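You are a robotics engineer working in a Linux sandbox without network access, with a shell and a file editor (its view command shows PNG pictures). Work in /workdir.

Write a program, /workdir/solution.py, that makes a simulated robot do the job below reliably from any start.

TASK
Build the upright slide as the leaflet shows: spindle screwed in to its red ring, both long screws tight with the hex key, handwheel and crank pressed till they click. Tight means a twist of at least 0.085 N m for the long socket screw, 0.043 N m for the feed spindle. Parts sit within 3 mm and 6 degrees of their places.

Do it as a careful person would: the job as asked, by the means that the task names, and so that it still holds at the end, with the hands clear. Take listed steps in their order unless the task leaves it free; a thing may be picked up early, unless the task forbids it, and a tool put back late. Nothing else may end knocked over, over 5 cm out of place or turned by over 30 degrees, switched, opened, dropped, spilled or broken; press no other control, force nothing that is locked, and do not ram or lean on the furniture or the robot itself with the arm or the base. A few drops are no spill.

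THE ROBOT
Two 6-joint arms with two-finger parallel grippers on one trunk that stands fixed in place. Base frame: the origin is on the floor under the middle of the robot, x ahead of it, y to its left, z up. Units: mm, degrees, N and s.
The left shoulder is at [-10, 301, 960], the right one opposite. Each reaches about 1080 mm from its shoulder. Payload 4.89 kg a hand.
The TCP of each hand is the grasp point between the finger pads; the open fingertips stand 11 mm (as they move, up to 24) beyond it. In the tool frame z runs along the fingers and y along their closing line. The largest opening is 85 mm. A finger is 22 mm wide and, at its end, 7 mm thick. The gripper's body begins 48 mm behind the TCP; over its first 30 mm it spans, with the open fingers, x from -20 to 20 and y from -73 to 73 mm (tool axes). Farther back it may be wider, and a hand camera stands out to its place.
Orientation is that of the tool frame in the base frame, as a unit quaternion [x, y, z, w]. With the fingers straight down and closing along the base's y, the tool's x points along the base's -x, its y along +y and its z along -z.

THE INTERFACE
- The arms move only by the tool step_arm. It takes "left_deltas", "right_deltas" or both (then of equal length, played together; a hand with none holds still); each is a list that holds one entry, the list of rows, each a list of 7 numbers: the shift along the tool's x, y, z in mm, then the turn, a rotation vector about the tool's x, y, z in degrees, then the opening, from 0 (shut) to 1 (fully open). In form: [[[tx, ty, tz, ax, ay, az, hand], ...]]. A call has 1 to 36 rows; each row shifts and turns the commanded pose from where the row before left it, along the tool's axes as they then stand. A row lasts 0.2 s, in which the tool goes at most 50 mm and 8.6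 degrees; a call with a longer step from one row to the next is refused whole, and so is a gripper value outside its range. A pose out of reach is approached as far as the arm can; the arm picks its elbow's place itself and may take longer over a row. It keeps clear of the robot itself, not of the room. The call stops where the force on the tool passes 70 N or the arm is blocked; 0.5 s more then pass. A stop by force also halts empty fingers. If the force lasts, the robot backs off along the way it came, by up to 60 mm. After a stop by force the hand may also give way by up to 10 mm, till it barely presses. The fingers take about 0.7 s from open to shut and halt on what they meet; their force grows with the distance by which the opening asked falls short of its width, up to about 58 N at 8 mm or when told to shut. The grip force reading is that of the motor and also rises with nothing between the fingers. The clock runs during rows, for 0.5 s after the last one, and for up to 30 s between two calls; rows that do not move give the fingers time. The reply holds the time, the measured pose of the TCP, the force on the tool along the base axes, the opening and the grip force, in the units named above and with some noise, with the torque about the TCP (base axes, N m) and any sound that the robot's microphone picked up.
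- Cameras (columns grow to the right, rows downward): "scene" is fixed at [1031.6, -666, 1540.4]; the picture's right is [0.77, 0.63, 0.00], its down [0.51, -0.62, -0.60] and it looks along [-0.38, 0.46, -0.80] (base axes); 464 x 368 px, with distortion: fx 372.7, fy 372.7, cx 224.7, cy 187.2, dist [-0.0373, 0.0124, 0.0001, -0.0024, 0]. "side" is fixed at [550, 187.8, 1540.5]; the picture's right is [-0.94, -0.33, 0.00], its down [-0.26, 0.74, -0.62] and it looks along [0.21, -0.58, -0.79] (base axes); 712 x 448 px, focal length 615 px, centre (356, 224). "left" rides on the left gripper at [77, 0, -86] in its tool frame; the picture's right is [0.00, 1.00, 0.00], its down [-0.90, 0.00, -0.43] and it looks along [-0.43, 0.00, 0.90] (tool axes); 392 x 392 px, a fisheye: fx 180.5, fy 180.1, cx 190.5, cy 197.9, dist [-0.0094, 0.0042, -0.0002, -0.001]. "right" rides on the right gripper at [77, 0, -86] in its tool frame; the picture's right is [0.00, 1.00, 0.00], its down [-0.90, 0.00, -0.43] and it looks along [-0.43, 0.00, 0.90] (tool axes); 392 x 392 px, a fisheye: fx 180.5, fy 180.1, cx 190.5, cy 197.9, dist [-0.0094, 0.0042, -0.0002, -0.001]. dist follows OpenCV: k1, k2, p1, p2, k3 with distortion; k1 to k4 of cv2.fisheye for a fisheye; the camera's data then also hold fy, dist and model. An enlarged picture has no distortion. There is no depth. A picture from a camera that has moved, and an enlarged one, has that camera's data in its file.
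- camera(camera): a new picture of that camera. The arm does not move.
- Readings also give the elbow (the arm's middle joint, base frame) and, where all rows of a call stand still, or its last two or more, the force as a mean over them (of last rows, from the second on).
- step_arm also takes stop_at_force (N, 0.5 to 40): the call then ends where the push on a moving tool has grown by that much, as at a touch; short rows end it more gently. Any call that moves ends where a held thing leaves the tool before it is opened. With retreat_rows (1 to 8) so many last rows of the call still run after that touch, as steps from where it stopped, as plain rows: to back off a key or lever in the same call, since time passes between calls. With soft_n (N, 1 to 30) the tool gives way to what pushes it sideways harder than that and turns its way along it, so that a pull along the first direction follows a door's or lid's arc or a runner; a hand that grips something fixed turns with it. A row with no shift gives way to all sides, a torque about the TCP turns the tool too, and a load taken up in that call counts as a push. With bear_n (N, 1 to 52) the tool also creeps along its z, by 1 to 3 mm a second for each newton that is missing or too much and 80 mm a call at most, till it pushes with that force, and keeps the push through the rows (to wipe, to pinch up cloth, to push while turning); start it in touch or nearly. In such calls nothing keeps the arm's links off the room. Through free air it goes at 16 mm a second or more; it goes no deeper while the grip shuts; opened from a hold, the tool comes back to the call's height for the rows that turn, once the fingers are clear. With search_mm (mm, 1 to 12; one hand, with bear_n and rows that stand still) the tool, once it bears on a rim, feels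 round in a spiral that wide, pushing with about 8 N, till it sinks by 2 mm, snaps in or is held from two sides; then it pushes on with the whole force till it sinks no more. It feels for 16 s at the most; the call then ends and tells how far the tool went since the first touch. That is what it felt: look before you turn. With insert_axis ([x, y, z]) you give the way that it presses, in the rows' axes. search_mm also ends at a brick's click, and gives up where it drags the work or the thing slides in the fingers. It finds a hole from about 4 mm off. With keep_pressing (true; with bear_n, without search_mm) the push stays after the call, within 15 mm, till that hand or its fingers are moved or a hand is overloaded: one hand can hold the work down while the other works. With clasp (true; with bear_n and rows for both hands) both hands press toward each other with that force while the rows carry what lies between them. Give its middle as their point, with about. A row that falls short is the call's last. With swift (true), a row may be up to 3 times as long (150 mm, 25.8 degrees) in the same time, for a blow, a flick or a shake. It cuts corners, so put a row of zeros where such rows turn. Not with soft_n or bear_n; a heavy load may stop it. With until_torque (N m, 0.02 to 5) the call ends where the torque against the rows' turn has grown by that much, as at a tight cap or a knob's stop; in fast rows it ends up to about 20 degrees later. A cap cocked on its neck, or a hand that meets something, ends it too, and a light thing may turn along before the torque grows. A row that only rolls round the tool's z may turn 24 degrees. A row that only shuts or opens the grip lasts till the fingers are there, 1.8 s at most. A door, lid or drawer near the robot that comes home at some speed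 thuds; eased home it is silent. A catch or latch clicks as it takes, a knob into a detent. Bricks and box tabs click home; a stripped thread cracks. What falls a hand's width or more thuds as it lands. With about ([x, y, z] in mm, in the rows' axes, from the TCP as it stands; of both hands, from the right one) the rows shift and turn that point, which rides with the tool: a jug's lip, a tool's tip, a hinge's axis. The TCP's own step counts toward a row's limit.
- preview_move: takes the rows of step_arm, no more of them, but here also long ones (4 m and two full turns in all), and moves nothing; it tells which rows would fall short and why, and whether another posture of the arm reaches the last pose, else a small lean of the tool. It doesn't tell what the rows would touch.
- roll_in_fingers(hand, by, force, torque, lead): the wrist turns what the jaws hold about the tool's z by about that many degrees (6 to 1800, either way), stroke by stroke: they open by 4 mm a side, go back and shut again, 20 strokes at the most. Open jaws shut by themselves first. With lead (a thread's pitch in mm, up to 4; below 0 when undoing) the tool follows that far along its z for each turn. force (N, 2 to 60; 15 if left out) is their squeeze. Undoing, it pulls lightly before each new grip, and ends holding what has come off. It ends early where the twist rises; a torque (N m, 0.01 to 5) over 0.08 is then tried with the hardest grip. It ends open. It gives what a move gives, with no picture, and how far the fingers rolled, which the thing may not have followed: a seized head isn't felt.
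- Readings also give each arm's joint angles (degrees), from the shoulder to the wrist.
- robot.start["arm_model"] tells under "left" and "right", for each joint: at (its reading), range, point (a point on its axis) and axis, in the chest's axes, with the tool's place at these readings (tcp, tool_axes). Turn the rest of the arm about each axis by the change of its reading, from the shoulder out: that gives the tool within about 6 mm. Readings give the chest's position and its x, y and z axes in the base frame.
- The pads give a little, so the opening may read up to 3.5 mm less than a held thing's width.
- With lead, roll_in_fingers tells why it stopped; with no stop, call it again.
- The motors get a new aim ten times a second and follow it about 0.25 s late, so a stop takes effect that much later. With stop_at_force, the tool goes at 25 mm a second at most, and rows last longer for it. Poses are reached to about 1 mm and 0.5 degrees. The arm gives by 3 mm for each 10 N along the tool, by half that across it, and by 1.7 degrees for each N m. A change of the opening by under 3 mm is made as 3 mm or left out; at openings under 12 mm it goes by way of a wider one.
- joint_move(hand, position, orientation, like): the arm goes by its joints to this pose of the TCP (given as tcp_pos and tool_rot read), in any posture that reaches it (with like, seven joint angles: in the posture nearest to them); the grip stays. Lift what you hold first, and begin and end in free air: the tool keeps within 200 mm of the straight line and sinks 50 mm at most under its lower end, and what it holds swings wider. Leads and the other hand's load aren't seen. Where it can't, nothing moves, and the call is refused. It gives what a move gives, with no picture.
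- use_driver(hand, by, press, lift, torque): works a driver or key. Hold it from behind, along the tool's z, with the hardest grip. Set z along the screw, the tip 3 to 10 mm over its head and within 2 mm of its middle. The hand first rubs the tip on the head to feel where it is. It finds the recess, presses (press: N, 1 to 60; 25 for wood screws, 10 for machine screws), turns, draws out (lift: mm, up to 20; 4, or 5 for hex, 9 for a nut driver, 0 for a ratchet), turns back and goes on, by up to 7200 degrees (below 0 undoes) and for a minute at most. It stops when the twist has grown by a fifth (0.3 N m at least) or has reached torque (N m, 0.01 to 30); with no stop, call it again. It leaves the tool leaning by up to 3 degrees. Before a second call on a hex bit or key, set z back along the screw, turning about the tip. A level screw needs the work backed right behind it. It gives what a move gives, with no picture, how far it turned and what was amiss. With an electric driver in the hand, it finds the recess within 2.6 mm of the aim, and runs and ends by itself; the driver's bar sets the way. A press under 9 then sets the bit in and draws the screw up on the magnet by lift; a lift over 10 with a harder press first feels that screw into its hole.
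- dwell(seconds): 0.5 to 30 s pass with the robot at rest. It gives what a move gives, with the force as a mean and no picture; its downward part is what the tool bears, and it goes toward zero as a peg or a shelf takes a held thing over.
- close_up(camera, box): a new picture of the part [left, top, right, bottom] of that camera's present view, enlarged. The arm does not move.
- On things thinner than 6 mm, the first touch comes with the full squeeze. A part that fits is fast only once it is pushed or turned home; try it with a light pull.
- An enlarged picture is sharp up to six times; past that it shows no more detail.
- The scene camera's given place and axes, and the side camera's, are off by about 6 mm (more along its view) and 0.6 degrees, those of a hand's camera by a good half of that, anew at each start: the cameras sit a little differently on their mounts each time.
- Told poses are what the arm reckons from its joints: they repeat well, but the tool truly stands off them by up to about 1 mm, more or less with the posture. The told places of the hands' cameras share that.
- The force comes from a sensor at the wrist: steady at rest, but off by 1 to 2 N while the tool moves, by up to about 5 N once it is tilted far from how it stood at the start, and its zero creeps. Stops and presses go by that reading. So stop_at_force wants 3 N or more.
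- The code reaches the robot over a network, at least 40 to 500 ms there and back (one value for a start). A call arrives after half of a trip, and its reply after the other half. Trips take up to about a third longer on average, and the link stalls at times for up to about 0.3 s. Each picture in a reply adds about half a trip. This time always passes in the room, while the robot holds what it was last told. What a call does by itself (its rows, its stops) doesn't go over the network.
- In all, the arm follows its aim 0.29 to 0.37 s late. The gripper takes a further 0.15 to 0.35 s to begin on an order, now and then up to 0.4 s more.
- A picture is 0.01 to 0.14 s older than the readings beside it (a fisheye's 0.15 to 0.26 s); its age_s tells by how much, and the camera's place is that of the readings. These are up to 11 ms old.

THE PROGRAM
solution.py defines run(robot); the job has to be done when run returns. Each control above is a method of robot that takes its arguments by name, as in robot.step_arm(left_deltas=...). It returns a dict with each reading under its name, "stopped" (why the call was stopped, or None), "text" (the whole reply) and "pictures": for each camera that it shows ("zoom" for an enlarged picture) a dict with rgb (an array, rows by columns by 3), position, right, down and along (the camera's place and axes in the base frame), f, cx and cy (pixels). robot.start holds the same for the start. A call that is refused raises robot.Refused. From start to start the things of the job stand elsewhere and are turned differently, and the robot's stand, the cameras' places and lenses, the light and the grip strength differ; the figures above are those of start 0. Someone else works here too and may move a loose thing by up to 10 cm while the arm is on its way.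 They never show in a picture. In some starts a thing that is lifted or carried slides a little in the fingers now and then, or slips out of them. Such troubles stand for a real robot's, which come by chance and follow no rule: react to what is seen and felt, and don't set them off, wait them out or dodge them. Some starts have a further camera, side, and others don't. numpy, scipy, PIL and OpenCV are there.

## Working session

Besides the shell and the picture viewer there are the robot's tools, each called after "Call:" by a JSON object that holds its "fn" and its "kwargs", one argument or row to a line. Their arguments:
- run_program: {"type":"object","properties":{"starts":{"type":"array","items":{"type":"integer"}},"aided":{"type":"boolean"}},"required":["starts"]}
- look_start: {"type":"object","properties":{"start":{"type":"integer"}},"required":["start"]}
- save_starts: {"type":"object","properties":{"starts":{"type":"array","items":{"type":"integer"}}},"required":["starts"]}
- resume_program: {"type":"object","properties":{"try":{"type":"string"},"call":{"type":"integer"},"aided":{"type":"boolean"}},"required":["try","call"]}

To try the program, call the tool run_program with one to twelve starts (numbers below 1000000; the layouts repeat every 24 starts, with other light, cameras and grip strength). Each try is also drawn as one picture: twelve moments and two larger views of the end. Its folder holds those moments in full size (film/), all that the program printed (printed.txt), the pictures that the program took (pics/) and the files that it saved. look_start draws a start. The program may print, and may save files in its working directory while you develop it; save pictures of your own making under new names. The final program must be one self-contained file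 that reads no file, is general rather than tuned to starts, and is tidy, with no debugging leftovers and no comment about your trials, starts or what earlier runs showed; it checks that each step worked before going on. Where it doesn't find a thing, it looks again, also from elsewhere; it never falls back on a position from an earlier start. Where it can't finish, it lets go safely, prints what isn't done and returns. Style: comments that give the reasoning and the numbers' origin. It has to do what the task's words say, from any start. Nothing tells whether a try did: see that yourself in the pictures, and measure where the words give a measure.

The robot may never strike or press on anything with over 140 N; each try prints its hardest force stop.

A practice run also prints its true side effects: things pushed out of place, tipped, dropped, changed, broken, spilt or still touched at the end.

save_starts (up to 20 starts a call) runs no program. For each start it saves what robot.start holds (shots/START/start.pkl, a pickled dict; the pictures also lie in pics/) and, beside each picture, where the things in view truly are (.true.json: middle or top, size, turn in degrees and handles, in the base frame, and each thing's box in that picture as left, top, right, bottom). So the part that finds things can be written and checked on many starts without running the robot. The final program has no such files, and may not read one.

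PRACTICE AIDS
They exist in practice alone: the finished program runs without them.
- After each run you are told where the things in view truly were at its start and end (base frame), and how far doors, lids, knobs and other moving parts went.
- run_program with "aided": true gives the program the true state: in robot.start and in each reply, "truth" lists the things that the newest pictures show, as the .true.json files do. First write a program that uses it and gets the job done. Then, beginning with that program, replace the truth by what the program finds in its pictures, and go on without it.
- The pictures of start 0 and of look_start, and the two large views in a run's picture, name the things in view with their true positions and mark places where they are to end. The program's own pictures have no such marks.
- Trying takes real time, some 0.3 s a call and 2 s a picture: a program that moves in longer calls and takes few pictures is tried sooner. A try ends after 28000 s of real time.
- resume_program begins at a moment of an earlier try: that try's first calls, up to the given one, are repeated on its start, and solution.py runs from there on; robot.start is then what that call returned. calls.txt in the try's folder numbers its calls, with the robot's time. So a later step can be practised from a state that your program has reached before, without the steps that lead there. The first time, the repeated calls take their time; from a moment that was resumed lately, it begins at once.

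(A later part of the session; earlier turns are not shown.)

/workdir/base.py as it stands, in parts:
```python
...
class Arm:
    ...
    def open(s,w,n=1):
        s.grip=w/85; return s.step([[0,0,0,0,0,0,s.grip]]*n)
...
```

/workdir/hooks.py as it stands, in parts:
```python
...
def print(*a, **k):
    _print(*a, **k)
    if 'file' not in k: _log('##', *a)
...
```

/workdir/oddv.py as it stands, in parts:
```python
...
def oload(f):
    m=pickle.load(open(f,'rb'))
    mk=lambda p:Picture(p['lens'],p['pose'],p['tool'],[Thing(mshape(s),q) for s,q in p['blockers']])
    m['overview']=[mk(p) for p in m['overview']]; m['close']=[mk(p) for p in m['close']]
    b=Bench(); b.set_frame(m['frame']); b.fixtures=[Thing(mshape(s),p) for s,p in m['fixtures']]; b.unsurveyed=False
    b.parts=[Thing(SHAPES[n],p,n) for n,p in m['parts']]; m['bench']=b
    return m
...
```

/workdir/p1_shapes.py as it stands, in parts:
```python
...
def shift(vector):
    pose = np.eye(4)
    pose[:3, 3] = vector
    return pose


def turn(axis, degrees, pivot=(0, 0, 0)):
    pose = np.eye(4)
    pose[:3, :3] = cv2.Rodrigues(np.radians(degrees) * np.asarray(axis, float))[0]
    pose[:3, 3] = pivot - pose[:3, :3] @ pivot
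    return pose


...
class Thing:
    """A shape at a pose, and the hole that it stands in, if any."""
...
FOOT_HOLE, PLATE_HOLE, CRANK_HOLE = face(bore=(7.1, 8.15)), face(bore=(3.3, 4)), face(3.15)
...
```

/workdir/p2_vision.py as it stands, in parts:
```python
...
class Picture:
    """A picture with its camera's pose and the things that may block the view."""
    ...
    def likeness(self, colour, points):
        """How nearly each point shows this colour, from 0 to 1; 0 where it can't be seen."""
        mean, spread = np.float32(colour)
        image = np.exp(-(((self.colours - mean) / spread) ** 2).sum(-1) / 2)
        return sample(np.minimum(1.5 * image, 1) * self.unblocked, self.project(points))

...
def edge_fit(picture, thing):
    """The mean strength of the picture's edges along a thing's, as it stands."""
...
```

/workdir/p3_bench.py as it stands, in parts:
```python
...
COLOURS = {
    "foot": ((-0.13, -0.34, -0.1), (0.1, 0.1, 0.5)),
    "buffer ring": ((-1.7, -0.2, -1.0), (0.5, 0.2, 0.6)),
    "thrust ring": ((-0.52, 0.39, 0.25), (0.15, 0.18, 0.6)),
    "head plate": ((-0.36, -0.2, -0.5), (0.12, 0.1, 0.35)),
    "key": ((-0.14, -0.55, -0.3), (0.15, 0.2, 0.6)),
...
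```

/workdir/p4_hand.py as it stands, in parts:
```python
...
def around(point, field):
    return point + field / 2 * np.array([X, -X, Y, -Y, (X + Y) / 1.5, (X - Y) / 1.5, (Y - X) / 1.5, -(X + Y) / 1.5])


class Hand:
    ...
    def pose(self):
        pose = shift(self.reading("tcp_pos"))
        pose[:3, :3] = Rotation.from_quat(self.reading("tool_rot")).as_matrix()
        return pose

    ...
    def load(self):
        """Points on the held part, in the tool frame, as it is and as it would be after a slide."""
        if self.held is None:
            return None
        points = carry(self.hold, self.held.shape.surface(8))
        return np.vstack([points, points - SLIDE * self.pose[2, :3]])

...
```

```bash
cd /workdir && cat t_odd.py oddv.py hooks_rec.py ed.py; cat drops.py; ls runs/044*/odd*.pkl runs/042*/odd*.pkl | wc -l
```

```text
from oddv import *
import dv
G=dv.__dict__; ml=G['match_lying']
def spy(pic,thing,*a):
    f=ml(pic,thing,*a); t=Thing(thing.shape,f.pose); LOG.append(f"""({t.middle[0]:.0f},{t.middle[1]:.0f},{t.middle[2]-740:.0f} z{f.pose[2,2]:.1f} s{sys._getframe(1).f_locals['score']:.2f} q{f.quality:.2f})""") if f.quality>0.6 else 0; return f
G['match_lying']=spy
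ims=[]
for f in sys.argv[1:]:
    m=oload(f); b=m['bench']; part=Thing(SHAPES[m['kind']],None,m['kind']); part.has_fallen=True; t=m['truth']; c=np.array(t['centre'])
    print(f,m['kind'],c,t['tilt'],t['yaw'])
    for name,pics in (('overview',m['overview']),('close',m['close'][:1])):
        if not pics: continue
        LOG=[]; t0=time.time(); P=b.recognise(pics,part)
        print('  ',name,[(np.round(Thing(part.shape,p).middle-c).tolist(),round(np.degrees(np.arccos(p[2,2])))) for p in P],f'{time.time()-t0:.1f}s'); print('      ',*LOG)
        if name=='close' and P: ims.append(overlay(pics[0].behind(b.known),Thing(part.shape,P[0]),1.0))
save(tile(ims,3),'tmp/v.png')
from dv import *
def oload(f):
    m=pickle.load(open(f,'rb'))
    mk=lambda p:Picture(p['lens'],p['pose'],p['tool'],[Thing(mshape(s),q) for s,q in p['blockers']])
    m['overview']=[mk(p) for p in m['overview']]; m['close']=[mk(p) for p in m['close']]
    b=Bench(); b.set_frame(m['frame']); b.fixtures=[Thing(mshape(s),p) for s,p in m['fixtures']]; b.unsurveyed=False
    b.parts=[Thing(SHAPES[n],p,n) for n,p in m['parts']]; m['bench']=b
    return m
if __name__=='__main__':
    ims=[]
    for f in sys.argv[1:]:
        m=oload(f); ims+=[gam(np.asarray(p.lens['rgb']),0.7) for p in m['close'][:2]]
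    save(tile(ims,4),'tmp/v.png')

# ---- recovery experiments (development only)
import random as _rnd
_D = dict(at=None, failed=False); _rng = _rnd.Random()
_FLIPS = ('table', 'head plate', 'handwheel', 'collar'); _DROPS = 1.0; _BUILD = True
_NAMES = {'column': 'guide column', 'buffer ring': 'red buffer ring', 'table': 'slide table', 'spindle': 'feed spindle', 'screw': 'long socket screw', 'key': 'blue hex key',
          'collar': 'graduated collar', 'handwheel': 'slide handwheel', 'crank': 'crank handle', 'foot': 'slide foot'}
_play0 = Hand.play
def _play(s, rows, **o):
    if _D['at'] is not None and s.held is not None and not o:
        if _D.get('t0') is None: _D['t0'] = _R['t']
        k = max(0, int((_D['t0'] + _D['at'] - _R['t'] - 0.4) / 0.2))
        if k < min(len(rows), 30):
            w = s.width; _D['at'] = None
            out = [[*map(float, r), 0.0] for r in rows[:k]] + [[*map(float, r), min(1, (w + 9) / 85)] for r in (list(rows[k:k + 3]) + [np.zeros(6)] * 3)[:3]] + [[0] * 6 + [0.0]] * 2
            s.reply = s.robot.step_arm(**{s.name + '_deltas': [out[:36]]})
            return _play0(s, [np.zeros(6)] * 2)
    return _play0(s, rows, **o)
Hand.play = _play
def _pic(p): return dict(lens=p.lens, pose=p.pose, tool=p.tool, blockers=[(vars(b.shape), b.pose) for b in p.blockers])
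def _true(s, part):
    T = [t for t in s.robot.camera(camera='scene')['truth'] if t['name'] == _NAMES.get(part.name, part.name)]
    others = [p.middle for p in s.named(part.name) if p is not part]
    return max(T, key=lambda t: min([length(np.array(t['centre']) - o) for o in others], default=0), default=None)
def _show(s, t): return 'unseen' if t is None else f"{carry(inverse(s.bench.frame), t['centre']).round()} tilt {t['tilt']} low {t['foot_top_z'][0] - 740:.0f}"
_recognise0 = Bench.recognise
def _recognise(b, pictures, part, *a, **k):
    r = _recognise0(b, pictures, part, *a, **k)
    if part.has_fallen:
        s = _D['job']; t = _true(s, part); _N[0] += 1
        _log('@@   seen', _N[0], len(pictures), [(*carry(inverse(b.frame), Thing(part.shape, p).middle).round().tolist(), round(np.degrees(np.arccos(p[2, 2])))) for p in r[:4]], 'truly', _show(s, t))
        _pk.dump(dict(kind=part.name, truth=t, frame=b.frame, fixtures=[(vars(f.shape), f.pose) for f in b.fixtures], parts=[(p.name, p.pose) for p in b.parts if p is not part],
                      overview=[_pic(p) for p in pictures] * (len(pictures) > 1), close=[_pic(p) for p in pictures] * (len(pictures) == 1)), open(f'odd{_N[0]:03d}.pkl', 'wb'))
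    return r
Bench.recognise = _recognise
def _trial(s, part, label, act):
    n, state = s.setbacks, dict(done=False)
    def step():
        if not state['done']:
            state['done'] = True
            try: act()
            finally: _D['at'] = None; s.robot.dwell(seconds=2); _log('@@', label, part.name, '->', _show(s, _true(s, part)))
            if part.has_fallen: raise Setback('flipped')
        s.put_away()
    ok = s.attempt(step); t = _true(s, part)
    _log('@@ RESULT', 'ok' if ok else 'FAILED', s.setbacks - n, 'setbacks', _show(s, t), '' if t is None or not ok else f"off {length(part.middle - t['centre']):.0f} tilt {np.degrees(np.arccos(part.pose[2, 2])):.0f}")
    if not ok:
        _D['failed'] = True; s.give_up(); part.has_fallen = False
        if part in s.lost: s.lost.remove(part)
        if part in s.bench.parts: s.bench.parts.remove(part)
def _drop(s, seat):
    hand = s.hand; part = next(p for p in s.named(seat.kind) if not hasattr(p, 'done')); part.done = True
    places = [s.foot.pose @ upright([seat.x, 0, seat.home], spin) for spin in seat.spins]
    at = _rng.uniform(2.5, 6.5)
    def act():
        s.fetch(part, places, seat.entry - seat.home + 12); _D['at'] = at - 1; _D['t0'] = None
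        like = s.placing(places, seat.entry - seat.home + 12) @ inverse(hand.hold)
        s.track_foot(like); s.aim([Thing(FOOT_HOLE, s.foot.pose @ shift([24, 0, 22]))], like)
    if _rng.random() < _DROPS: _trial(s, part, f'DROP at {at:.1f}', act)
def _flip(s, kind):
    global LAYING_LEANS
    part = s.named(kind)[0]; was = LAYING_LEANS; lean = _rng.choice([-75, -75, -45])
    def act():
        global LAYING_LEANS
        s.inspect(part); grasp = next(filter(s.is_usable, s.any_grasps(part, [45])), None)
        if grasp is None: return
        s.pick(part, grasp); s.hand.is_askew = True; LAYING_LEANS = (lean,)
        try: s.shed()
        finally: LAYING_LEANS = was
    _trial(s, part, f'FLIP {lean}', act)
_steps0 = Job.steps
def _steps(s):
    _D['job'] = s
    seats = [*COLUMN_SEATS, *RING_SEATS, TABLE_SEAT, SPINDLE_SEAT, THRUST_SEAT, PLATE_SEAT, *SCREW_SEATS, Seat('key', 24, 136, 140, []) ._replace(spins=EVERY_SPIN), COLLAR_SEAT, WHEEL_SEAT, CRANK_SEAT]
    def guarded(f, x):
        try: f(s, x)
        except (Setback, StopIteration, IndexError) as e: _log('@@ failed', repr(e)); _D['at'] = None; s.lost.clear(); _D['failed'] = True
    def gate():
        if _D['failed'] or not _BUILD: raise SystemExit
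    steps = _steps0(s)
    return (steps[:2] + [('flip', functools.partial(guarded, _flip, k)) for k in _FLIPS]
            + [('drop', functools.partial(guarded, _drop, seat)) for seat in seats] + [('gate', gate)] + steps[2:])
Job.steps = _steps
def sub(f,a,b,n=1):
    s=open(f).read(); assert s.count(a)>=1,(f,a); open(f,'w').write(s.replace(a,b) if n==0 else s.replace(a,b,n))
def between(f,a,b,new):
    s=open(f).read(); i=s.index(a); j=s.index(b,i+1) if b else len(s); open(f,'w').write(s[:i]+new+s[j:])
import re,sys,numpy as np
for run in sys.argv[1:]:
    try: L=open(run+'/log.txt').read().splitlines()
    except: continue
    for i,l in enumerate(L):
        m=re.search(r"\[ *([\d.]+)\|.*pick \('([a-z ]+)', '\[([^\]]*)\]",l)
        if m: pk=(float(m.group(1)),m.group(2),np.array(m.group(3).split(),float))
        m=re.search(r"\[ *([\d.]+)\|.*step_arm .*?\} \[([^\]]*)\].*left the tool",l)
        if m:
            p=np.array(m.group(2).split(','),float); inpick=any('pick RAISED' in x for x in L[i:i+3])
            nxt=next((x for x in L[i:] if ' inspect ' in x or 'find_again' in x),'')
            print(run[5:],'IN PICK' if inpick else (pk[1],'dt %.1f'%(float(m.group(1))-pk[0]),'dxy %.0f'%np.linalg.norm((p-pk[2])[:2])),'h %.0f'%(p[2]-740),nxt[13:60])
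85
```

```bash
cd /workdir && cat hooks.py; cat build.sh mockall.sh; grep -h "@@" runs/044*/log.txt | cut -c1-220
```

```text
# ---- development hooks (never part of the final program)
import pickle as _pk, time as _time, traceback as _tb, sys as _sys
_LOG = open('log.txt', 'w'); _N = [0]; _R = {}; _KEEP = []
np.set_printoptions(precision=2, suppress=True, linewidth=220)
def _log(*a):
    print(f"[{_R.get('t', 0):6.1f}|{_R.get('n', 0):3d}]", *a, file=_LOG); _LOG.flush()
_print = print
def print(*a, **k):
    _print(*a, **k)
    if 'file' not in k: _log('##', *a)
class _Robot:
    def __init__(s, r): s._r = r; s.start = r.start; s.Refused = r.Refused
    def __getattr__(s, name):
        def f(**k):
            r = getattr(s._r, name)(**k); _R['n'] = _R.get('n', 0) + 1; _R['t'] = r.get('time', _R.get('t', 0))
            if r.get('truth'): _R['truth'] = r['truth']
            h = _R.get('hand')
            if h and name not in ('close_up', 'camera') and (set(k) - {h + '_deltas'} or r['stopped'] or 'heard' in r['text']):
                _log('   ', name, {a: b for a, b in k.items() if 'deltas' not in a and a != 'hand'}, r[h + '_tcp_pos'], 'F', r[h + '_ft_force'], 'T', r[h + '_torque'], 'w', r[h + '_gripper_width'], (r['stopped'] or '')[:70],
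                     *[l for l in r['text'].split('\n') if not l.startswith(('left', 'right', 'time', 'chest', 'stopped'))])
            return r
        return f
def _truth(p):
    T = [t for t in _R.get('truth', []) if 'centre' in t]
    if not T: return ''
    t = min(T, key=lambda t: length(np.array(t['centre']) - p))
    return f"truth {t['name']} {np.array(t['centre']) - p} tilt {t.get('tilt')}" if length(np.array(t['centre']) - p) < 15 else ''
_match = match
def match(picture, thing, plays):
    m = _match(picture, thing, plays); who = _sys._getframe(1).f_code.co_name
    if who == 'match_held': return m
    if who == '<genexpr>' or who == 'match_lying':
        f = _sys._getframe(1)
        while f.f_code.co_name in ('<genexpr>', 'match_lying'): f = f.f_back
        who = f.f_code.co_name
    if who in ('recognise', 'sight'): return m
    _record(picture, thing, plays, m, who); return m
_match_held = match_held
def match_held(picture, part, spot, free):
    m = _match_held(picture, part, spot, free); _record(picture, part, [], m, 'hold' if free else 'seat'); return m
def _record(picture, thing, plays, m, who):
    _N[0] += 1; name = thing.name or 'face'
    _log(f"  match{_N[0]} {who} {name} q{m.quality:.2f}", m.amounts, m.pose[:3, 3], _truth(Thing(thing.shape, m.pose).middle) if thing.name else '')
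    try:
        was = thing.pose; thing.pose = m.pose; o = Outline(picture, thing, [Play(X, 1)], np.zeros(1)); thing.pose = was
        im = (255 * (np.asarray(picture.lens['rgb']) / 255.) ** 0.7).astype(np.uint8)
        if len(o.points):
            px, n, _ = o.at(np.zeros(1))
            for p, st in zip(px, picture.edge_strength(px, n, 1)): cv2.circle(im, tuple(int(v) for v in np.round(p)), 0, (255, 255, 0) if st > 0.25 else (255, 0, 255), -1)
        cv2.putText(im, f"{_N[0]} {who} {name} {m.quality:.2f}", (3, 14), 0, 0.5, (255, 255, 255))
        cv2.imwrite(f'm{_N[0]:03d}.jpg', im[..., ::-1], [1, 92])
        sh = lambda s: next((k for k, v in SHAPES.items() if v is s), None) or vars(s)
        _pk.dump(dict(who=who, lens=picture.lens, pose=picture.pose, tool=picture.tool, name=thing.name, shape=vars(thing.shape), start=was, found=m.pose, plays=[tuple(p) for p in plays],
                      blockers=[(vars(b.shape), b.pose) for b in picture.blockers if b is not thing]), open(f'm{_N[0]:03d}.pkl', 'wb'))
    except Exception: _log(_tb.format_exc())
    return m
def _wrap(cls, name, show=lambda s, a, r: r):
    old = getattr(cls, name)
    def new(s, *a, **k):
        if cls is Job and s.hand: _R['hand'] = s.hand.name
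        t = _time.process_time()
        try: r = old(s, *a, **k)
        except Setback as e: _log(name, 'RAISED', e); raise
        _log(name, show(s, a, r), f'cpu {_time.process_time() - t:.1f}'); return r
    setattr(cls, name, new)
def _p(T): return None if T is None else f"{T[:3, 3]} z{T[:3, 2]} yaw {heading(-T[:3, 0]):.0f}"
_wrap(Job, 'pick', lambda s, a, r: (a[0].name, _p(a[1].pose), a[1].opening, 'w', s.hand.width, 'hold', _p(s.hand.hold)))
_wrap(Job, 'survey', lambda s, a, r: [(p.name, p.middle.round().tolist()) for p in s.bench.parts if not p.hole and p not in s.built])
_wrap(Job, 'lower_onto', lambda s, a, r: ('miss', s.hand.held.position - a[0][:3, 3]))
_wrap(Hand, 'touch'); _wrap(Job, 'relocate', lambda s, a, r: (a[0].name, a[0].middle)); _wrap(Job, 'stand', lambda s, a, r: (a[0].name, a[0].middle))
_wrap(Job, 'attempt', lambda s, a, r: ('=======', getattr(a[0], 'func', a[0]).__name__, [x[:2] for x in getattr(a[0], 'args', ())[:1] if isinstance(x, tuple)], r))
_wrap(Job, 'pull_tight'); _wrap(Job, 'shed')
_wrap(Hand, 'calibrate', lambda s, a, r: ((inverse(NOMINAL_MOUNT) @ s.mount)[:3, 3], rotation_between(NOMINAL_MOUNT, s.mount), r[0, 2] - 104))
_wrap(Hand, 'measure_hold', lambda s, a, r: (r, _p(s.hold)))
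_wrap(Hand, 'look', lambda s, a, r: f"tilt {np.degrees(np.arccos((r.eye - a[0])[2] / length(r.eye - a[0]))):.0f} dist {length(r.eye - a[0]):.0f} f {r.lens['f']:.0f}")
_settle, _follow = Hand.settle, Hand.follow
def _s(s, goal, point=(0, 0, 0), **k):
    out = []
    def note(): out.append(f"{carry(goal, point) - carry(s.pose, point)} {length(rotation_between(s.pose, goal)):.2f}")
    def f(*a, **kw): r = _follow(s, *a, **kw); note(); return r
    note(); s.follow = f
    try: _settle(s, goal, point, **k)
    finally: del s.follow; _log('  settle', *out)
Hand.settle = _s
_run = run
def run(robot):
    try: _run(_Robot(robot))
    except Exception: _log(_tb.format_exc()); raise
#!/bin/bash
cd /workdir; cat p1_shapes.py p2_vision.py p3_bench.py p4_hand.py p5_grasp.py p6_job.py "$@" > solution.py; python3 -m py_compile solution.py
#!/bin/bash
cd /workdir; python3 mock.py 0 2 4 6 8 10 12 14 16 18 20 22 > tmp/m1.txt 2>&1 & python3 mock.py 1 3 5 7 9 11 13 15 17 19 21 23 > tmp/m2.txt 2>&1; wait
cat tmp/m1.txt tmp/m2.txt | sort -n | sed -e 's/>>Not done: \([^;]*\);[^|]*/NOT DONE \1 /' -e 's/>>The upright slide is built./OK/' | python3 -c "
import sys,itertools
for l in sys.stdin: print(' | '.join(k for k,_ in itertools.groupby(l.rstrip().split(' | '))))"
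[ 145.3| 71] @@ FLIP -75 table -> [ -40. -196.   19.] tilt 180 low 0
[ 149.8| 75] @@   seen 6 1 [(-40.0, -195.0, 21.0, 180)] truly [ -40. -196.   19.] tilt 180 low 0
[ 195.8| 95] @@   seen 7 1 [(-45.0, -187.0, 21.0, 0)] truly [ -45. -188.   19.] tilt 0 low 0
[ 195.8| 96] @@ RESULT ok 1 setbacks [ -45. -188.   19.] tilt 0 low 0 off 2 tilt 0
[ 238.7|114] @@ FLIP -45 head plate -> [ 184. -367.   36.] tilt 90 low 0
[ 242.1|118] @@   seen 10 1 [(185.0, -365.0, 38.0, 90)] truly [ 184. -367.   36.] tilt 90 low 0
[ 281.0|134] @@   seen 11 1 [(185.0, -364.0, 8.0, 0)] truly [ 184. -365.    6.] tilt 0 low 0
[ 281.0|135] @@ RESULT ok 1 setbacks [ 184. -365.    6.] tilt 0 low 0 off 2 tilt 0
[ 322.7|153] @@ FLIP -75 handwheel -> [   4. -295.    6.] tilt 180 low 0
[ 325.6|156] @@   seen 15 1 [(5.0, -295.0, 8.0, 0)] truly [   4. -295.    6.] tilt 180 low 0
[ 325.6|157] @@ RESULT ok 1 setbacks [   4. -295.    6.] tilt 180 low 0 off 2 tilt 0
[ 366.2|175] @@ FLIP -45 collar -> [ 114. -290.   10.] tilt 90 low -5
[ 369.4|179] @@   seen 17 1 [(114.0, -289.0, 13.0, 90)] truly [ 114. -290.   10.] tilt 90 low -5
[ 403.3|193] @@   seen 18 1 [(111.0, -292.0, 6.0, 0)] truly [ 110. -292.    4.] tilt 0 low 0
[ 403.3|194] @@ RESULT ok 1 setbacks [ 110. -292.    4.] tilt 0 low 0 off 2 tilt 0
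[ 153.9| 69] @@ FLIP -75 table -> [-69. -54.  20.] tilt 180 low 0
[ 158.8| 73] @@   seen 6 1 [(-70.0, -54.0, 21.0, 180)] truly [-69. -54.  20.] tilt 180 low 0
[ 203.7| 92] @@   seen 7 1 [(-23.0, -97.0, 21.0, 180)] truly [-23. -97.  24.] tilt 7 low 0
[ 252.7|112] @@   seen 8 1 [(-22.0, -93.0, 21.0, 180)] truly [-22. -93.  20.] tilt 178 low -1
[ 300.6|132] @@   seen 9 1 [(-24.0, -95.0, 21.0, 180)] truly [-24. -96.  24.] tilt 7 low 0
[ 346.0|150] @@   seen 10 1 [] truly [-27. -83. 124.] tilt 123 low 82
[ 393.6|176] @@   seen 11 12 [(-17.0, -83.0, 17.0, 90), (213.0, 65.0, 17.0, 90)] truly [ -44. -346.  210.] tilt 102 low 170
[ 427.9|179] @@   seen 12 1 [] truly [-46. -30. 115.] tilt 102 low 74
[ 435.5|184] @@   seen 13 1 [] truly [184. 118. 115.] tilt 102 low 74
[ 472.7|210] @@   seen 14 24 [(101.0, -382.0, 38.0, 90), (-17.0, -83.0, 17.0, 90), (242.0, -33.0, 17.0, 90)] truly [ -15. -312.  196.] tilt 122 low 153
[ 506.0|213] @@   seen 15 1 [] truly [  85. -369.  122.] tilt 122 low 79
[ 513.8|216] @@   seen 16 1 [] truly [-32. -70. 100.] tilt 122 low 58
[ 521.6|219] @@   seen 17 1 [] truly [228. -20. 100.] tilt 122 low 57
[ 581.4|245] @@   seen 18 24 [(242.0, -33.0, 17.0, 90)] truly [ -72. -360.  197.] tilt 122 low 154
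[ 616.3|248] @@   seen 19 1 [] truly [227. -22. 100.] tilt 122 low 58
[ 676.3|274] @@   seen 20 24 [(82.0, -374.0, 38.0, 90), (144.0, 65.0, 21.0, 180)] truly [   3. -360.  196.] tilt 122 low 153
[ 709.4|277] @@   seen 21 1 [] truly [  66. -361.  121.] tilt 122 low 79
[ 718.3|280] @@   seen 22 1 [] truly [130.  77. 133.] tilt 122 low 90
[ 718.3|281] @@   seen 23 24 [(-23.0, -245.0, 8.0, 0), (-2.0, 123.0, 38.0, 90)] truly [ -21. -244.    7.] tilt 0 low 0
[ 789.6|308] @@   seen 24 24 [(-28.0, -172.0, 21.0, 180), (144.0, 65.0, 21.0, 180), (260.0, -81.0, 17.0, 90)] truly [ -28. -174.   29.] tilt 13 low 0
[ 823.2|311] @@   seen 25 1 [(-29.0, -172.0, 21.0, 180)] truly [ -28. -174.   29.] tilt 13 low 0
[ 823.2|312] @@   seen 26 24 [(-22.0, -245.0, 8.0, 0), (-23.0, -282.0, 38.0, 90)] truly [ -21. -244.    7.] tilt 0 low 0
[ 855.1|315] @@   seen 27 1 [(-22.0, -243.0, 8.0, 0)] truly [ -21. -244.    7.] tilt 0 low 0
[ 855.1|316] @@   seen 28 24 [(4.0, 47.0, 18.0, 180), (271.0, -77.0, 6.0, 90)] truly [  52. -209.    5.] tilt 90 low 0
[ 873.6|321] @@   seen 29 1 [] truly [  52. -209.    5.] tilt 90 low 0
[ 881.6|326] @@   seen 30 1 [] truly [  52. -209.    5.] tilt 90 low 0
[ 922.5|353] @@   seen 31 24 [(-28.0, -172.0, 21.0, 180), (98.0, -382.0, 38.0, 90)] truly [ -28. -174.   29.] tilt 13 low 0
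[ 956.4|356] @@   seen 32 1 [(-29.0, -172.0, 21.0, 180)] truly [ -28. -174.   29.] tilt 13 low 0
[ 956.4|357] @@   seen 33 24 [(-22.0, -245.0, 8.0, 0), (-23.0, -282.0, 38.0, 90)] truly [ -21. -244.    7.] tilt 0 low 0
[ 984.0|360] @@   seen 34 1 [(-22.0, -243.0, 8.0, 0)] truly [ -21. -244.    7.] tilt 0 low 0
[ 984.0|361] @@   seen 35 24 [(44.0, 79.0, 54.0, 180), (4.0, 47.0, 18.0, 180), (52.0, -210.0, 6.0, 90), (74.0, 54.0, 12.0, 90)] truly [  52. -209.    5.] tilt 90 low 0
[1001.4|366] @@   seen 36 1 [] truly [  52. -209.    5.] tilt 90 low 0
[1005.3|369] @@   seen 37 1 [(-4.0, 78.0, 54.0, 180)] truly [  52. -209.    5.] tilt 90 low 0
[1013.8|373] @@   seen 38 1 [(-29.0, -171.0, 37.0, 0)] truly [ -28. -174.   29.] tilt 13 low 0
[1048.9|389] @@   seen 39 1 [(201.0, -363.0, 21.0, 0)] truly [ 202. -362.   20.] tilt 0 low 0
[1055.7|392] @@   seen 40 1 [(-21.0, -244.0, 8.0, 0)] truly [ -21. -244.    7.] tilt 0 low 0
[1065.8|397] @@   seen 41 1 [] truly [  52. -209.    5.] tilt 90 low 0
[1121.2|425] @@   seen 42 12 [(35.0, 56.0, 54.0, 180), (6.0, 63.0, 54.0, 180), (51.0, -210.0, 6.0, 90), (-4.0, 112.0, 6.0, 90)] truly [  52. -209.    5.] tilt 90 low 0
[1134.2|429] @@   seen 43 1 [] truly [  52. -209.    5.] tilt 90 low 0
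[1137.6|432] @@   seen 44 1 [] truly [  52. -209.    5.] tilt 90 low 0
[1144.7|437] @@   seen 45 1 [(51.0, -209.0, 6.0, 90)] truly [  52. -209.    5.] tilt 90 low 0
[1148.1|440] @@   seen 46 1 [(52.0, -209.0, 6.0, 90)] truly [  52. -209.    5.] tilt 90 low 0
[1148.1|441] @@ RESULT ok 8 setbacks [ 202. -362.   20.] tilt 0 low 0 off 2 tilt 0
[1192.8|459] @@ FLIP -45 head plate -> [112. -90.  37.] tilt 90 low 0
[1198.2|464] @@   seen 48 1 [(111.0, -90.0, 38.0, 90)] truly [112. -90.  37.] tilt 90 low 0
[1236.2|483] @@   seen 49 1 [(65.0, -133.0, 8.0, 180)] truly unseen
[1287.0|504] @@   seen 50 1 [(-36.0, -247.0, 8.0, 0)] truly [ -35. -247.    7.] tilt 0 low 0
[1287.0|505] @@ RESULT ok 1 setbacks [ -35. -247.    7.] tilt 0 low 0 off 1 tilt 0
[1335.0|523] @@ FLIP -75 handwheel -> [  49. -104.    7.] tilt 180 low 0
[1339.9|527] @@   seen 54 1 [(48.0, -104.0, 8.0, 0)] truly [  49. -104.    7.] tilt 180 low 0
[1339.9|528] @@ RESULT ok 1 setbacks [  49. -104.    7.] tilt 180 low 0 off 1 tilt 0
[1395.7|548] @@ FLIP -75 collar -> [-48. -76.   5.] tilt 180 low 0
[1401.8|553] @@   seen 56 1 [(-49.0, -76.0, 6.0, 0)] truly [-48. -76.   5.] tilt 180 low 0
[1401.8|554] @@ RESULT ok 1 setbacks [-48. -76.   5.] tilt 180 low 0 off 1 tilt 0
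[ 152.1| 72] @@ FLIP -45 table -> [ -16. -216.   37.] tilt 90 low 0
[ 156.1| 76] @@   seen 6 1 [] truly [ -16. -216.   37.] tilt 90 low 0
[ 197.0|102] @@   seen 7 12 [(-23.0, -216.0, 38.0, 90)] truly [ -16. -216.   37.] tilt 90 low 0
[ 220.3|105] @@   seen 8 1 [(-16.0, -216.0, 38.0, 90)] truly [ -16. -216.   37.] tilt 90 low 0
[ 225.0|108] @@   seen 9 1 [(-16.0, -216.0, 38.0, 90)] truly [ -16. -216.   37.] tilt 90 low 0
[ 230.0|111] @@   seen 10 1 [(-16.0, -216.0, 38.0, 90)] truly [ -16. -216.   37.] tilt 90 low 0
[ 267.5|137] @@   seen 11 12 [(-17.0, -216.0, 38.0, 90)] truly [ -16. -216.   37.] tilt 90 low 0
[ 289.4|140] @@   seen 12 1 [(-17.0, -216.0, 38.0, 90)] truly [ -16. -216.   37.] tilt 90 low 0
[ 294.2|143] @@   seen 13 1 [(-17.0, -216.0, 38.0, 90)] truly [ -16. -216.   37.] tilt 90 low 0
[ 299.2|146] @@   seen 14 1 [(-17.0, -216.0, 38.0, 90)] truly [ -16. -216.   37.] tilt 90 low 0
[ 335.3|172] @@   seen 15 12 [(-21.0, -220.0, 38.0, 90)] truly [ -16. -216.   37.] tilt 90 low 0
[ 357.6|175] @@   seen 16 1 [(-17.0, -216.0, 38.0, 90)] truly [ -16. -216.   37.] tilt 90 low 0
[ 362.0|178] @@   seen 17 1 [(-17.0, -216.0, 38.0, 90)] truly [ -16. -216.   37.] tilt 90 low 0
[ 366.9|181] @@   seen 18 1 [(-17.0, -216.0, 38.0, 90)] truly [ -16. -216.   37.] tilt 90 low 0
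[ 402.9|207] @@   seen 19 12 [(-20.0, -220.0, 38.0, 90)] truly [ -16. -216.   37.] tilt 90 low 0
[ 424.8|210] @@   seen 20 1 [(-17.0, -216.0, 38.0, 90)] truly [ -16. -216.   37.] tilt 90 low 0
[ 429.7|213] @@   seen 21 1 [(-17.0, -216.0, 38.0, 90)] truly [ -16. -216.   37.] tilt 90 low 0
[ 434.9|216] @@   seen 22 1 [(-17.0, -216.0, 38.0, 90)] truly [ -16. -216.   37.] tilt 90 low 0
[ 470.7|242] @@   seen 23 12 [(-17.0, -216.0, 38.0, 90)] truly [ -16. -216.   37.] tilt 90 low 0
[ 489.9|245] @@   seen 24 1 [(-17.0, -216.0, 38.0, 90)] truly [ -16. -216.   37.] tilt 90 low 0
[ 494.4|248] @@   seen 25 1 [(-17.0, -216.0, 38.0, 90)] truly [ -16. -216.   37.] tilt 90 low 0
[ 499.4|251] @@   seen 26 1 [(-17.0, -216.0, 38.0, 90)] truly [ -16. -216.   37.] tilt 90 low 0
[ 499.4|252] @@ RESULT FAILED 12 setbacks [ -16. -216.   37.] tilt 90 low 0 
[ 554.7|274] @@ FLIP -45 head plate -> [  60. -340.   37.] tilt 90 low 0
[ 558.4|278] @@   seen 29 1 [(60.0, -340.0, 38.0, 90)] truly [  60. -340.   37.] tilt 90 low 0
[ 602.6|295] @@   seen 30 1 [(60.0, -341.0, 8.0, 0)] truly [  60. -341.    7.] tilt 0 low 0
[ 602.6|296] @@ RESULT ok 1 setbacks [  60. -341.    7.] tilt 0 low 0 off 1 tilt 0
[ 656.6|318] @@ FLIP -45 handwheel -> [ 187. -394.   25.] tilt 90 low -7
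[ 660.1|322] @@   seen 34 1 [(187.0, -393.0, 27.0, 90)] truly [ 187. -394.   25.] tilt 90 low -7
[ 699.0|339] @@   seen 35 1 [(185.0, -390.0, 8.0, 0)] truly [ 186. -391.    7.] tilt 0 low 0
[ 699.0|340] @@ RESULT ok 1 setbacks [ 186. -391.    7.] tilt 0 low 0 off 1 tilt 0
[ 723.1|352] @@ FLIP -45 collar -> [-28. -62.   5.] tilt 0 low 0
[ 723.1|353] @@ RESULT ok 1 setbacks [-28. -62.   5.] tilt 0 low 0 off 1 tilt 0
[ 723.1|353] @@ failed StopIteration()
```

```bash
cd /workdir && python3 drops.py runs/0[234]* | cut -c1-150 | grep -v "^04[24]\|^041" | head -70; ls runs | wc -l; ls runs | cut -c1-3 | uniq -c | tail -24 | tr '\n' ' '
```

```text
030_start84 IN PICK h 180   match69 inspect screw q0.93 [-2.61  0.65] [81
038_start105 ('head plate', 'dt 1.6', 'dxy 1') h 84   match45 find_again head plate q0.94 [-0.47 -0
038_start111 ('collar', 'dt 2.1', 'dxy 0') h 193   match105 find_again collar q0.95 [0.16 4.01] 
038_start111 ('crank', 'dt 30.8', 'dxy 99') h 213   match120 find_again crank q0.22 [ 0.36 -1.56 
040_start148 ('buffer ring', 'dt 1.9', 'dxy 1') h 158   match21 find_again buffer ring q0.98 [-0.19  
040_start148 ('key', 'dt 105.8', 'dxy 274') h 252   match70 inspect key q0.30 [ 0.61 -1.85  7.33]
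040_start150 IN PICK h 132   match35 inspect spindle q0.73 [-0.03  0.42] [
040_start150 ('collar', 'dt 3.4', 'dxy 55') h 130   match92 find_again collar q0.24 [4.71 2.44] [
040_start155 IN PICK h 59   match30 find_again table q0.97 [-0.01  0.15  
040_start155 ('key', 'dt 128.8', 'dxy 250') h 264   match78 inspect key q0.57 [-12.39   3.62   1.
040_start157 ('collar', 'dt 1.3', 'dxy 1') h 84   match83 find_again collar q0.96 [-0.42  0.63]
043_start190 ('buffer ring', 'dt 4.0', 'dxy 127') h 161   match15 find_again buffer ring q0.08 [-0.65 -
105
      6 021       1 022       2 023       2 024       6 025       1 026       1 027       1 028      10 029       6 030       1 031       1 032       1 033       1 034       1 035       1 036       1 037       6 038       6 039      12 040       7 041       3 042       4 043       3 044 
```

```bash
cd /workdir && cat dv.py | head -60; cat > t_wheel.py <<'E'
from oddv import *
import glob
def best(pic,pose,z=16):
    hole=shift([19,0,0]); base=shift([*pose[:2,3],pose[2,3]+16*(pose[2,2]>0)])
    return max(edge_fit(pic,Thing(CRANK_HOLE,base@turn(Z,s)@hole)) for s in range(0,360,3))
out=[]
for f in sorted(glob.glob('runs/04[03]*/m*.pkl')+glob.glob('runs/03[89]*/m*.pkl')):
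    m=pickle.load(open(f,'rb'))
    if m['name']=='handwheel' and m['who']=='find_again':
        pic=Picture(m['lens'],m['pose'],m['tool'],[]); out.append(round(float(best(pic,m['found'])),2))
print(sorted(out))
for f in sorted(glob.glob('runs/04[24]*/odd*.pkl')):
    m=oload(f); t=m['truth']
    if not m['close'] or t is None: continue
    c=np.array(t['centre']); pic=m['close'][0]
    if m['kind']=='handwheel' and t['tilt'] in (0,180): print(f,t['tilt'],best(pic,shift([c[0],c[1],740])))
    if m['kind']=='table' and c[2]<775: print(f,t['tilt'],pic.likeness(COLOURS['thrust ring'],around(c*[1,1,0]+782*Z,15)).round(2))
E
python3 t_wheel.py
```

```text
"""offline helpers: exec the parts, overlays"""
import sys, time, os
import tools
from tools import load, corr, hstack, vstack, gam, save, truth, rackframe, glob, json, pickle, Image
for f in ('p1_shapes.py','p2_vision.py','p3_bench.py','p4_hand.py','p5_grasp.py','p6_job.py'):
    if os.path.exists(f): exec(compile(open(f).read(),f,'exec'))
def overlay(pic,shape,pose,scale=1.5,g=0.7,text=None,crop=False):
    o=Outline(pic,shape,pose,[Play(X,1)],np.zeros(1))
    im=cv2.resize(gam(np.asarray(pic.lens['rgb']),g),None,fx=scale,fy=scale,interpolation=cv2.INTER_CUBIC)
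    if len(o.points):
        px,n,_=o.at(np.zeros(1)); st=pic.edge_strength(px,n,1)
        q=(px+0.5)*scale-0.5
        for p,s in zip(q,st):
            cv2.circle(im,tuple(np.round(p).astype(int)),0 if scale<2.5 else 1,(255,255,0) if s>0.25 else (255,0,255),-1)
        if crop:
            lo=np.maximum(q.min(0)-25,0).astype(int); hi=(q.max(0)+25).astype(int); im=im[lo[1]:hi[1],lo[0]:hi[0]].copy()
    if text: cv2.putText(im,text,(3,12),0,0.42,(255,255,255))
    return im
def tile(ims,cols): return vstack([hstack(ims[i:i+cols]) for i in range(0,len(ims),cols)])
def mshape(v):
    s=Shape(); s.__dict__.update(v); s.circles=[(*c,0)[:3] for c in s.circles]; return s
def mload(run,i):
    m=pickle.load(open(f'runs/{run}/m{i:03d}.pkl','rb'))
    pic=Picture(m['lens'],m['pose'],m['tool'],[Thing(mshape(s),p) for s,p in m['blockers']])
    return m,pic,Thing(mshape(m['shape']),m['start'],m['name']),[Play(*p) for p in m['plays']]
def overlay(pic,thing,scale=1.5,g=0.7,text=None,crop=False):
    o=Outline(pic,thing,[Play(X,1)],np.zeros(1))
    im=cv2.resize(gam(np.asarray(pic.lens['rgb']),g),None,fx=scale,fy=scale,interpolation=cv2.INTER_CUBIC)
    if len(o.points):
        px,n,_=o.at(np.zeros(1)); st=pic.edge_strength(px,n,1); q=(px+0.5)*scale-0.5
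        for p,s in zip(q,st): cv2.circle(im,tuple(np.round(p).astype(int)),0 if scale<2.5 else 1,(255,255,0) if s>0.25 else (255,0,255),-1)
        if crop:
            lo=np.maximum(q.min(0)-25,0).astype(int); hi=(q.max(0)+25).astype(int); im=im[lo[1]:hi[1],lo[0]:hi[0]].copy()
    if text: cv2.putText(im,text,(3,12),0,0.42,(255,255,255))
    return im
np.set_printoptions(precision=2,suppress=True,linewidth=200)
[0.49, 0.52, 0.54, 0.59, 0.59, 0.63, 0.63, 0.69, 0.72, 0.72, 0.72, 0.73, 0.74, 0.76, 0.77, 0.8, 0.81, 0.82, 0.82, 0.88]
runs/042_start192/odd010.pkl 180 [0. 0. 0. 0. 0. 0. 0. 0.]
runs/044_start13/odd006.pkl 180 [0.01 0.01 0.02 0.01 0.02 0.01 0.01 0.02]
runs/044_start13/odd007.pkl 0 [0.01 1.   0.01 1.   0.01 1.   1.   0.07]
runs/044_start13/odd015.pkl 180 0.31968711212484496
runs/044_start14/odd006.pkl 180 [0.01 0.01 0.02 0.01 0.01 0.01 0.01 0.01]
runs/044_start14/odd007.pkl 7 [0.83 0.01 1.   0.01 0.   1.   0.41 0.01]
runs/044_start14/odd008.pkl 178 [0.02 0.01 0.01 0.01 0.01 0.01 0.01 0.01]
runs/044_start14/odd009.pkl 7 [0.64 0.01 1.   0.01 0.   1.   0.28 0.01]
runs/044_start14/odd025.pkl 13 [0.01 0.03 0.61 0.03 0.13 0.02 0.05 1.  ]
runs/044_start14/odd032.pkl 13 [0.02 0.02 0.79 0.02 0.12 0.02 0.03 1.  ]
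runs/044_start14/odd038.pkl 13 [0.01 0.03 0.87 0.17 0.12 0.02 0.3  1.  ]
runs/044_start14/odd039.pkl 0 [0.99 1.   0.68 0.02 1.   0.14 1.   0.19]
runs/044_start14/odd054.pkl 180 0.1966654336584868
runs/044_start16/odd035.pkl 0 0.5757118501681027
```

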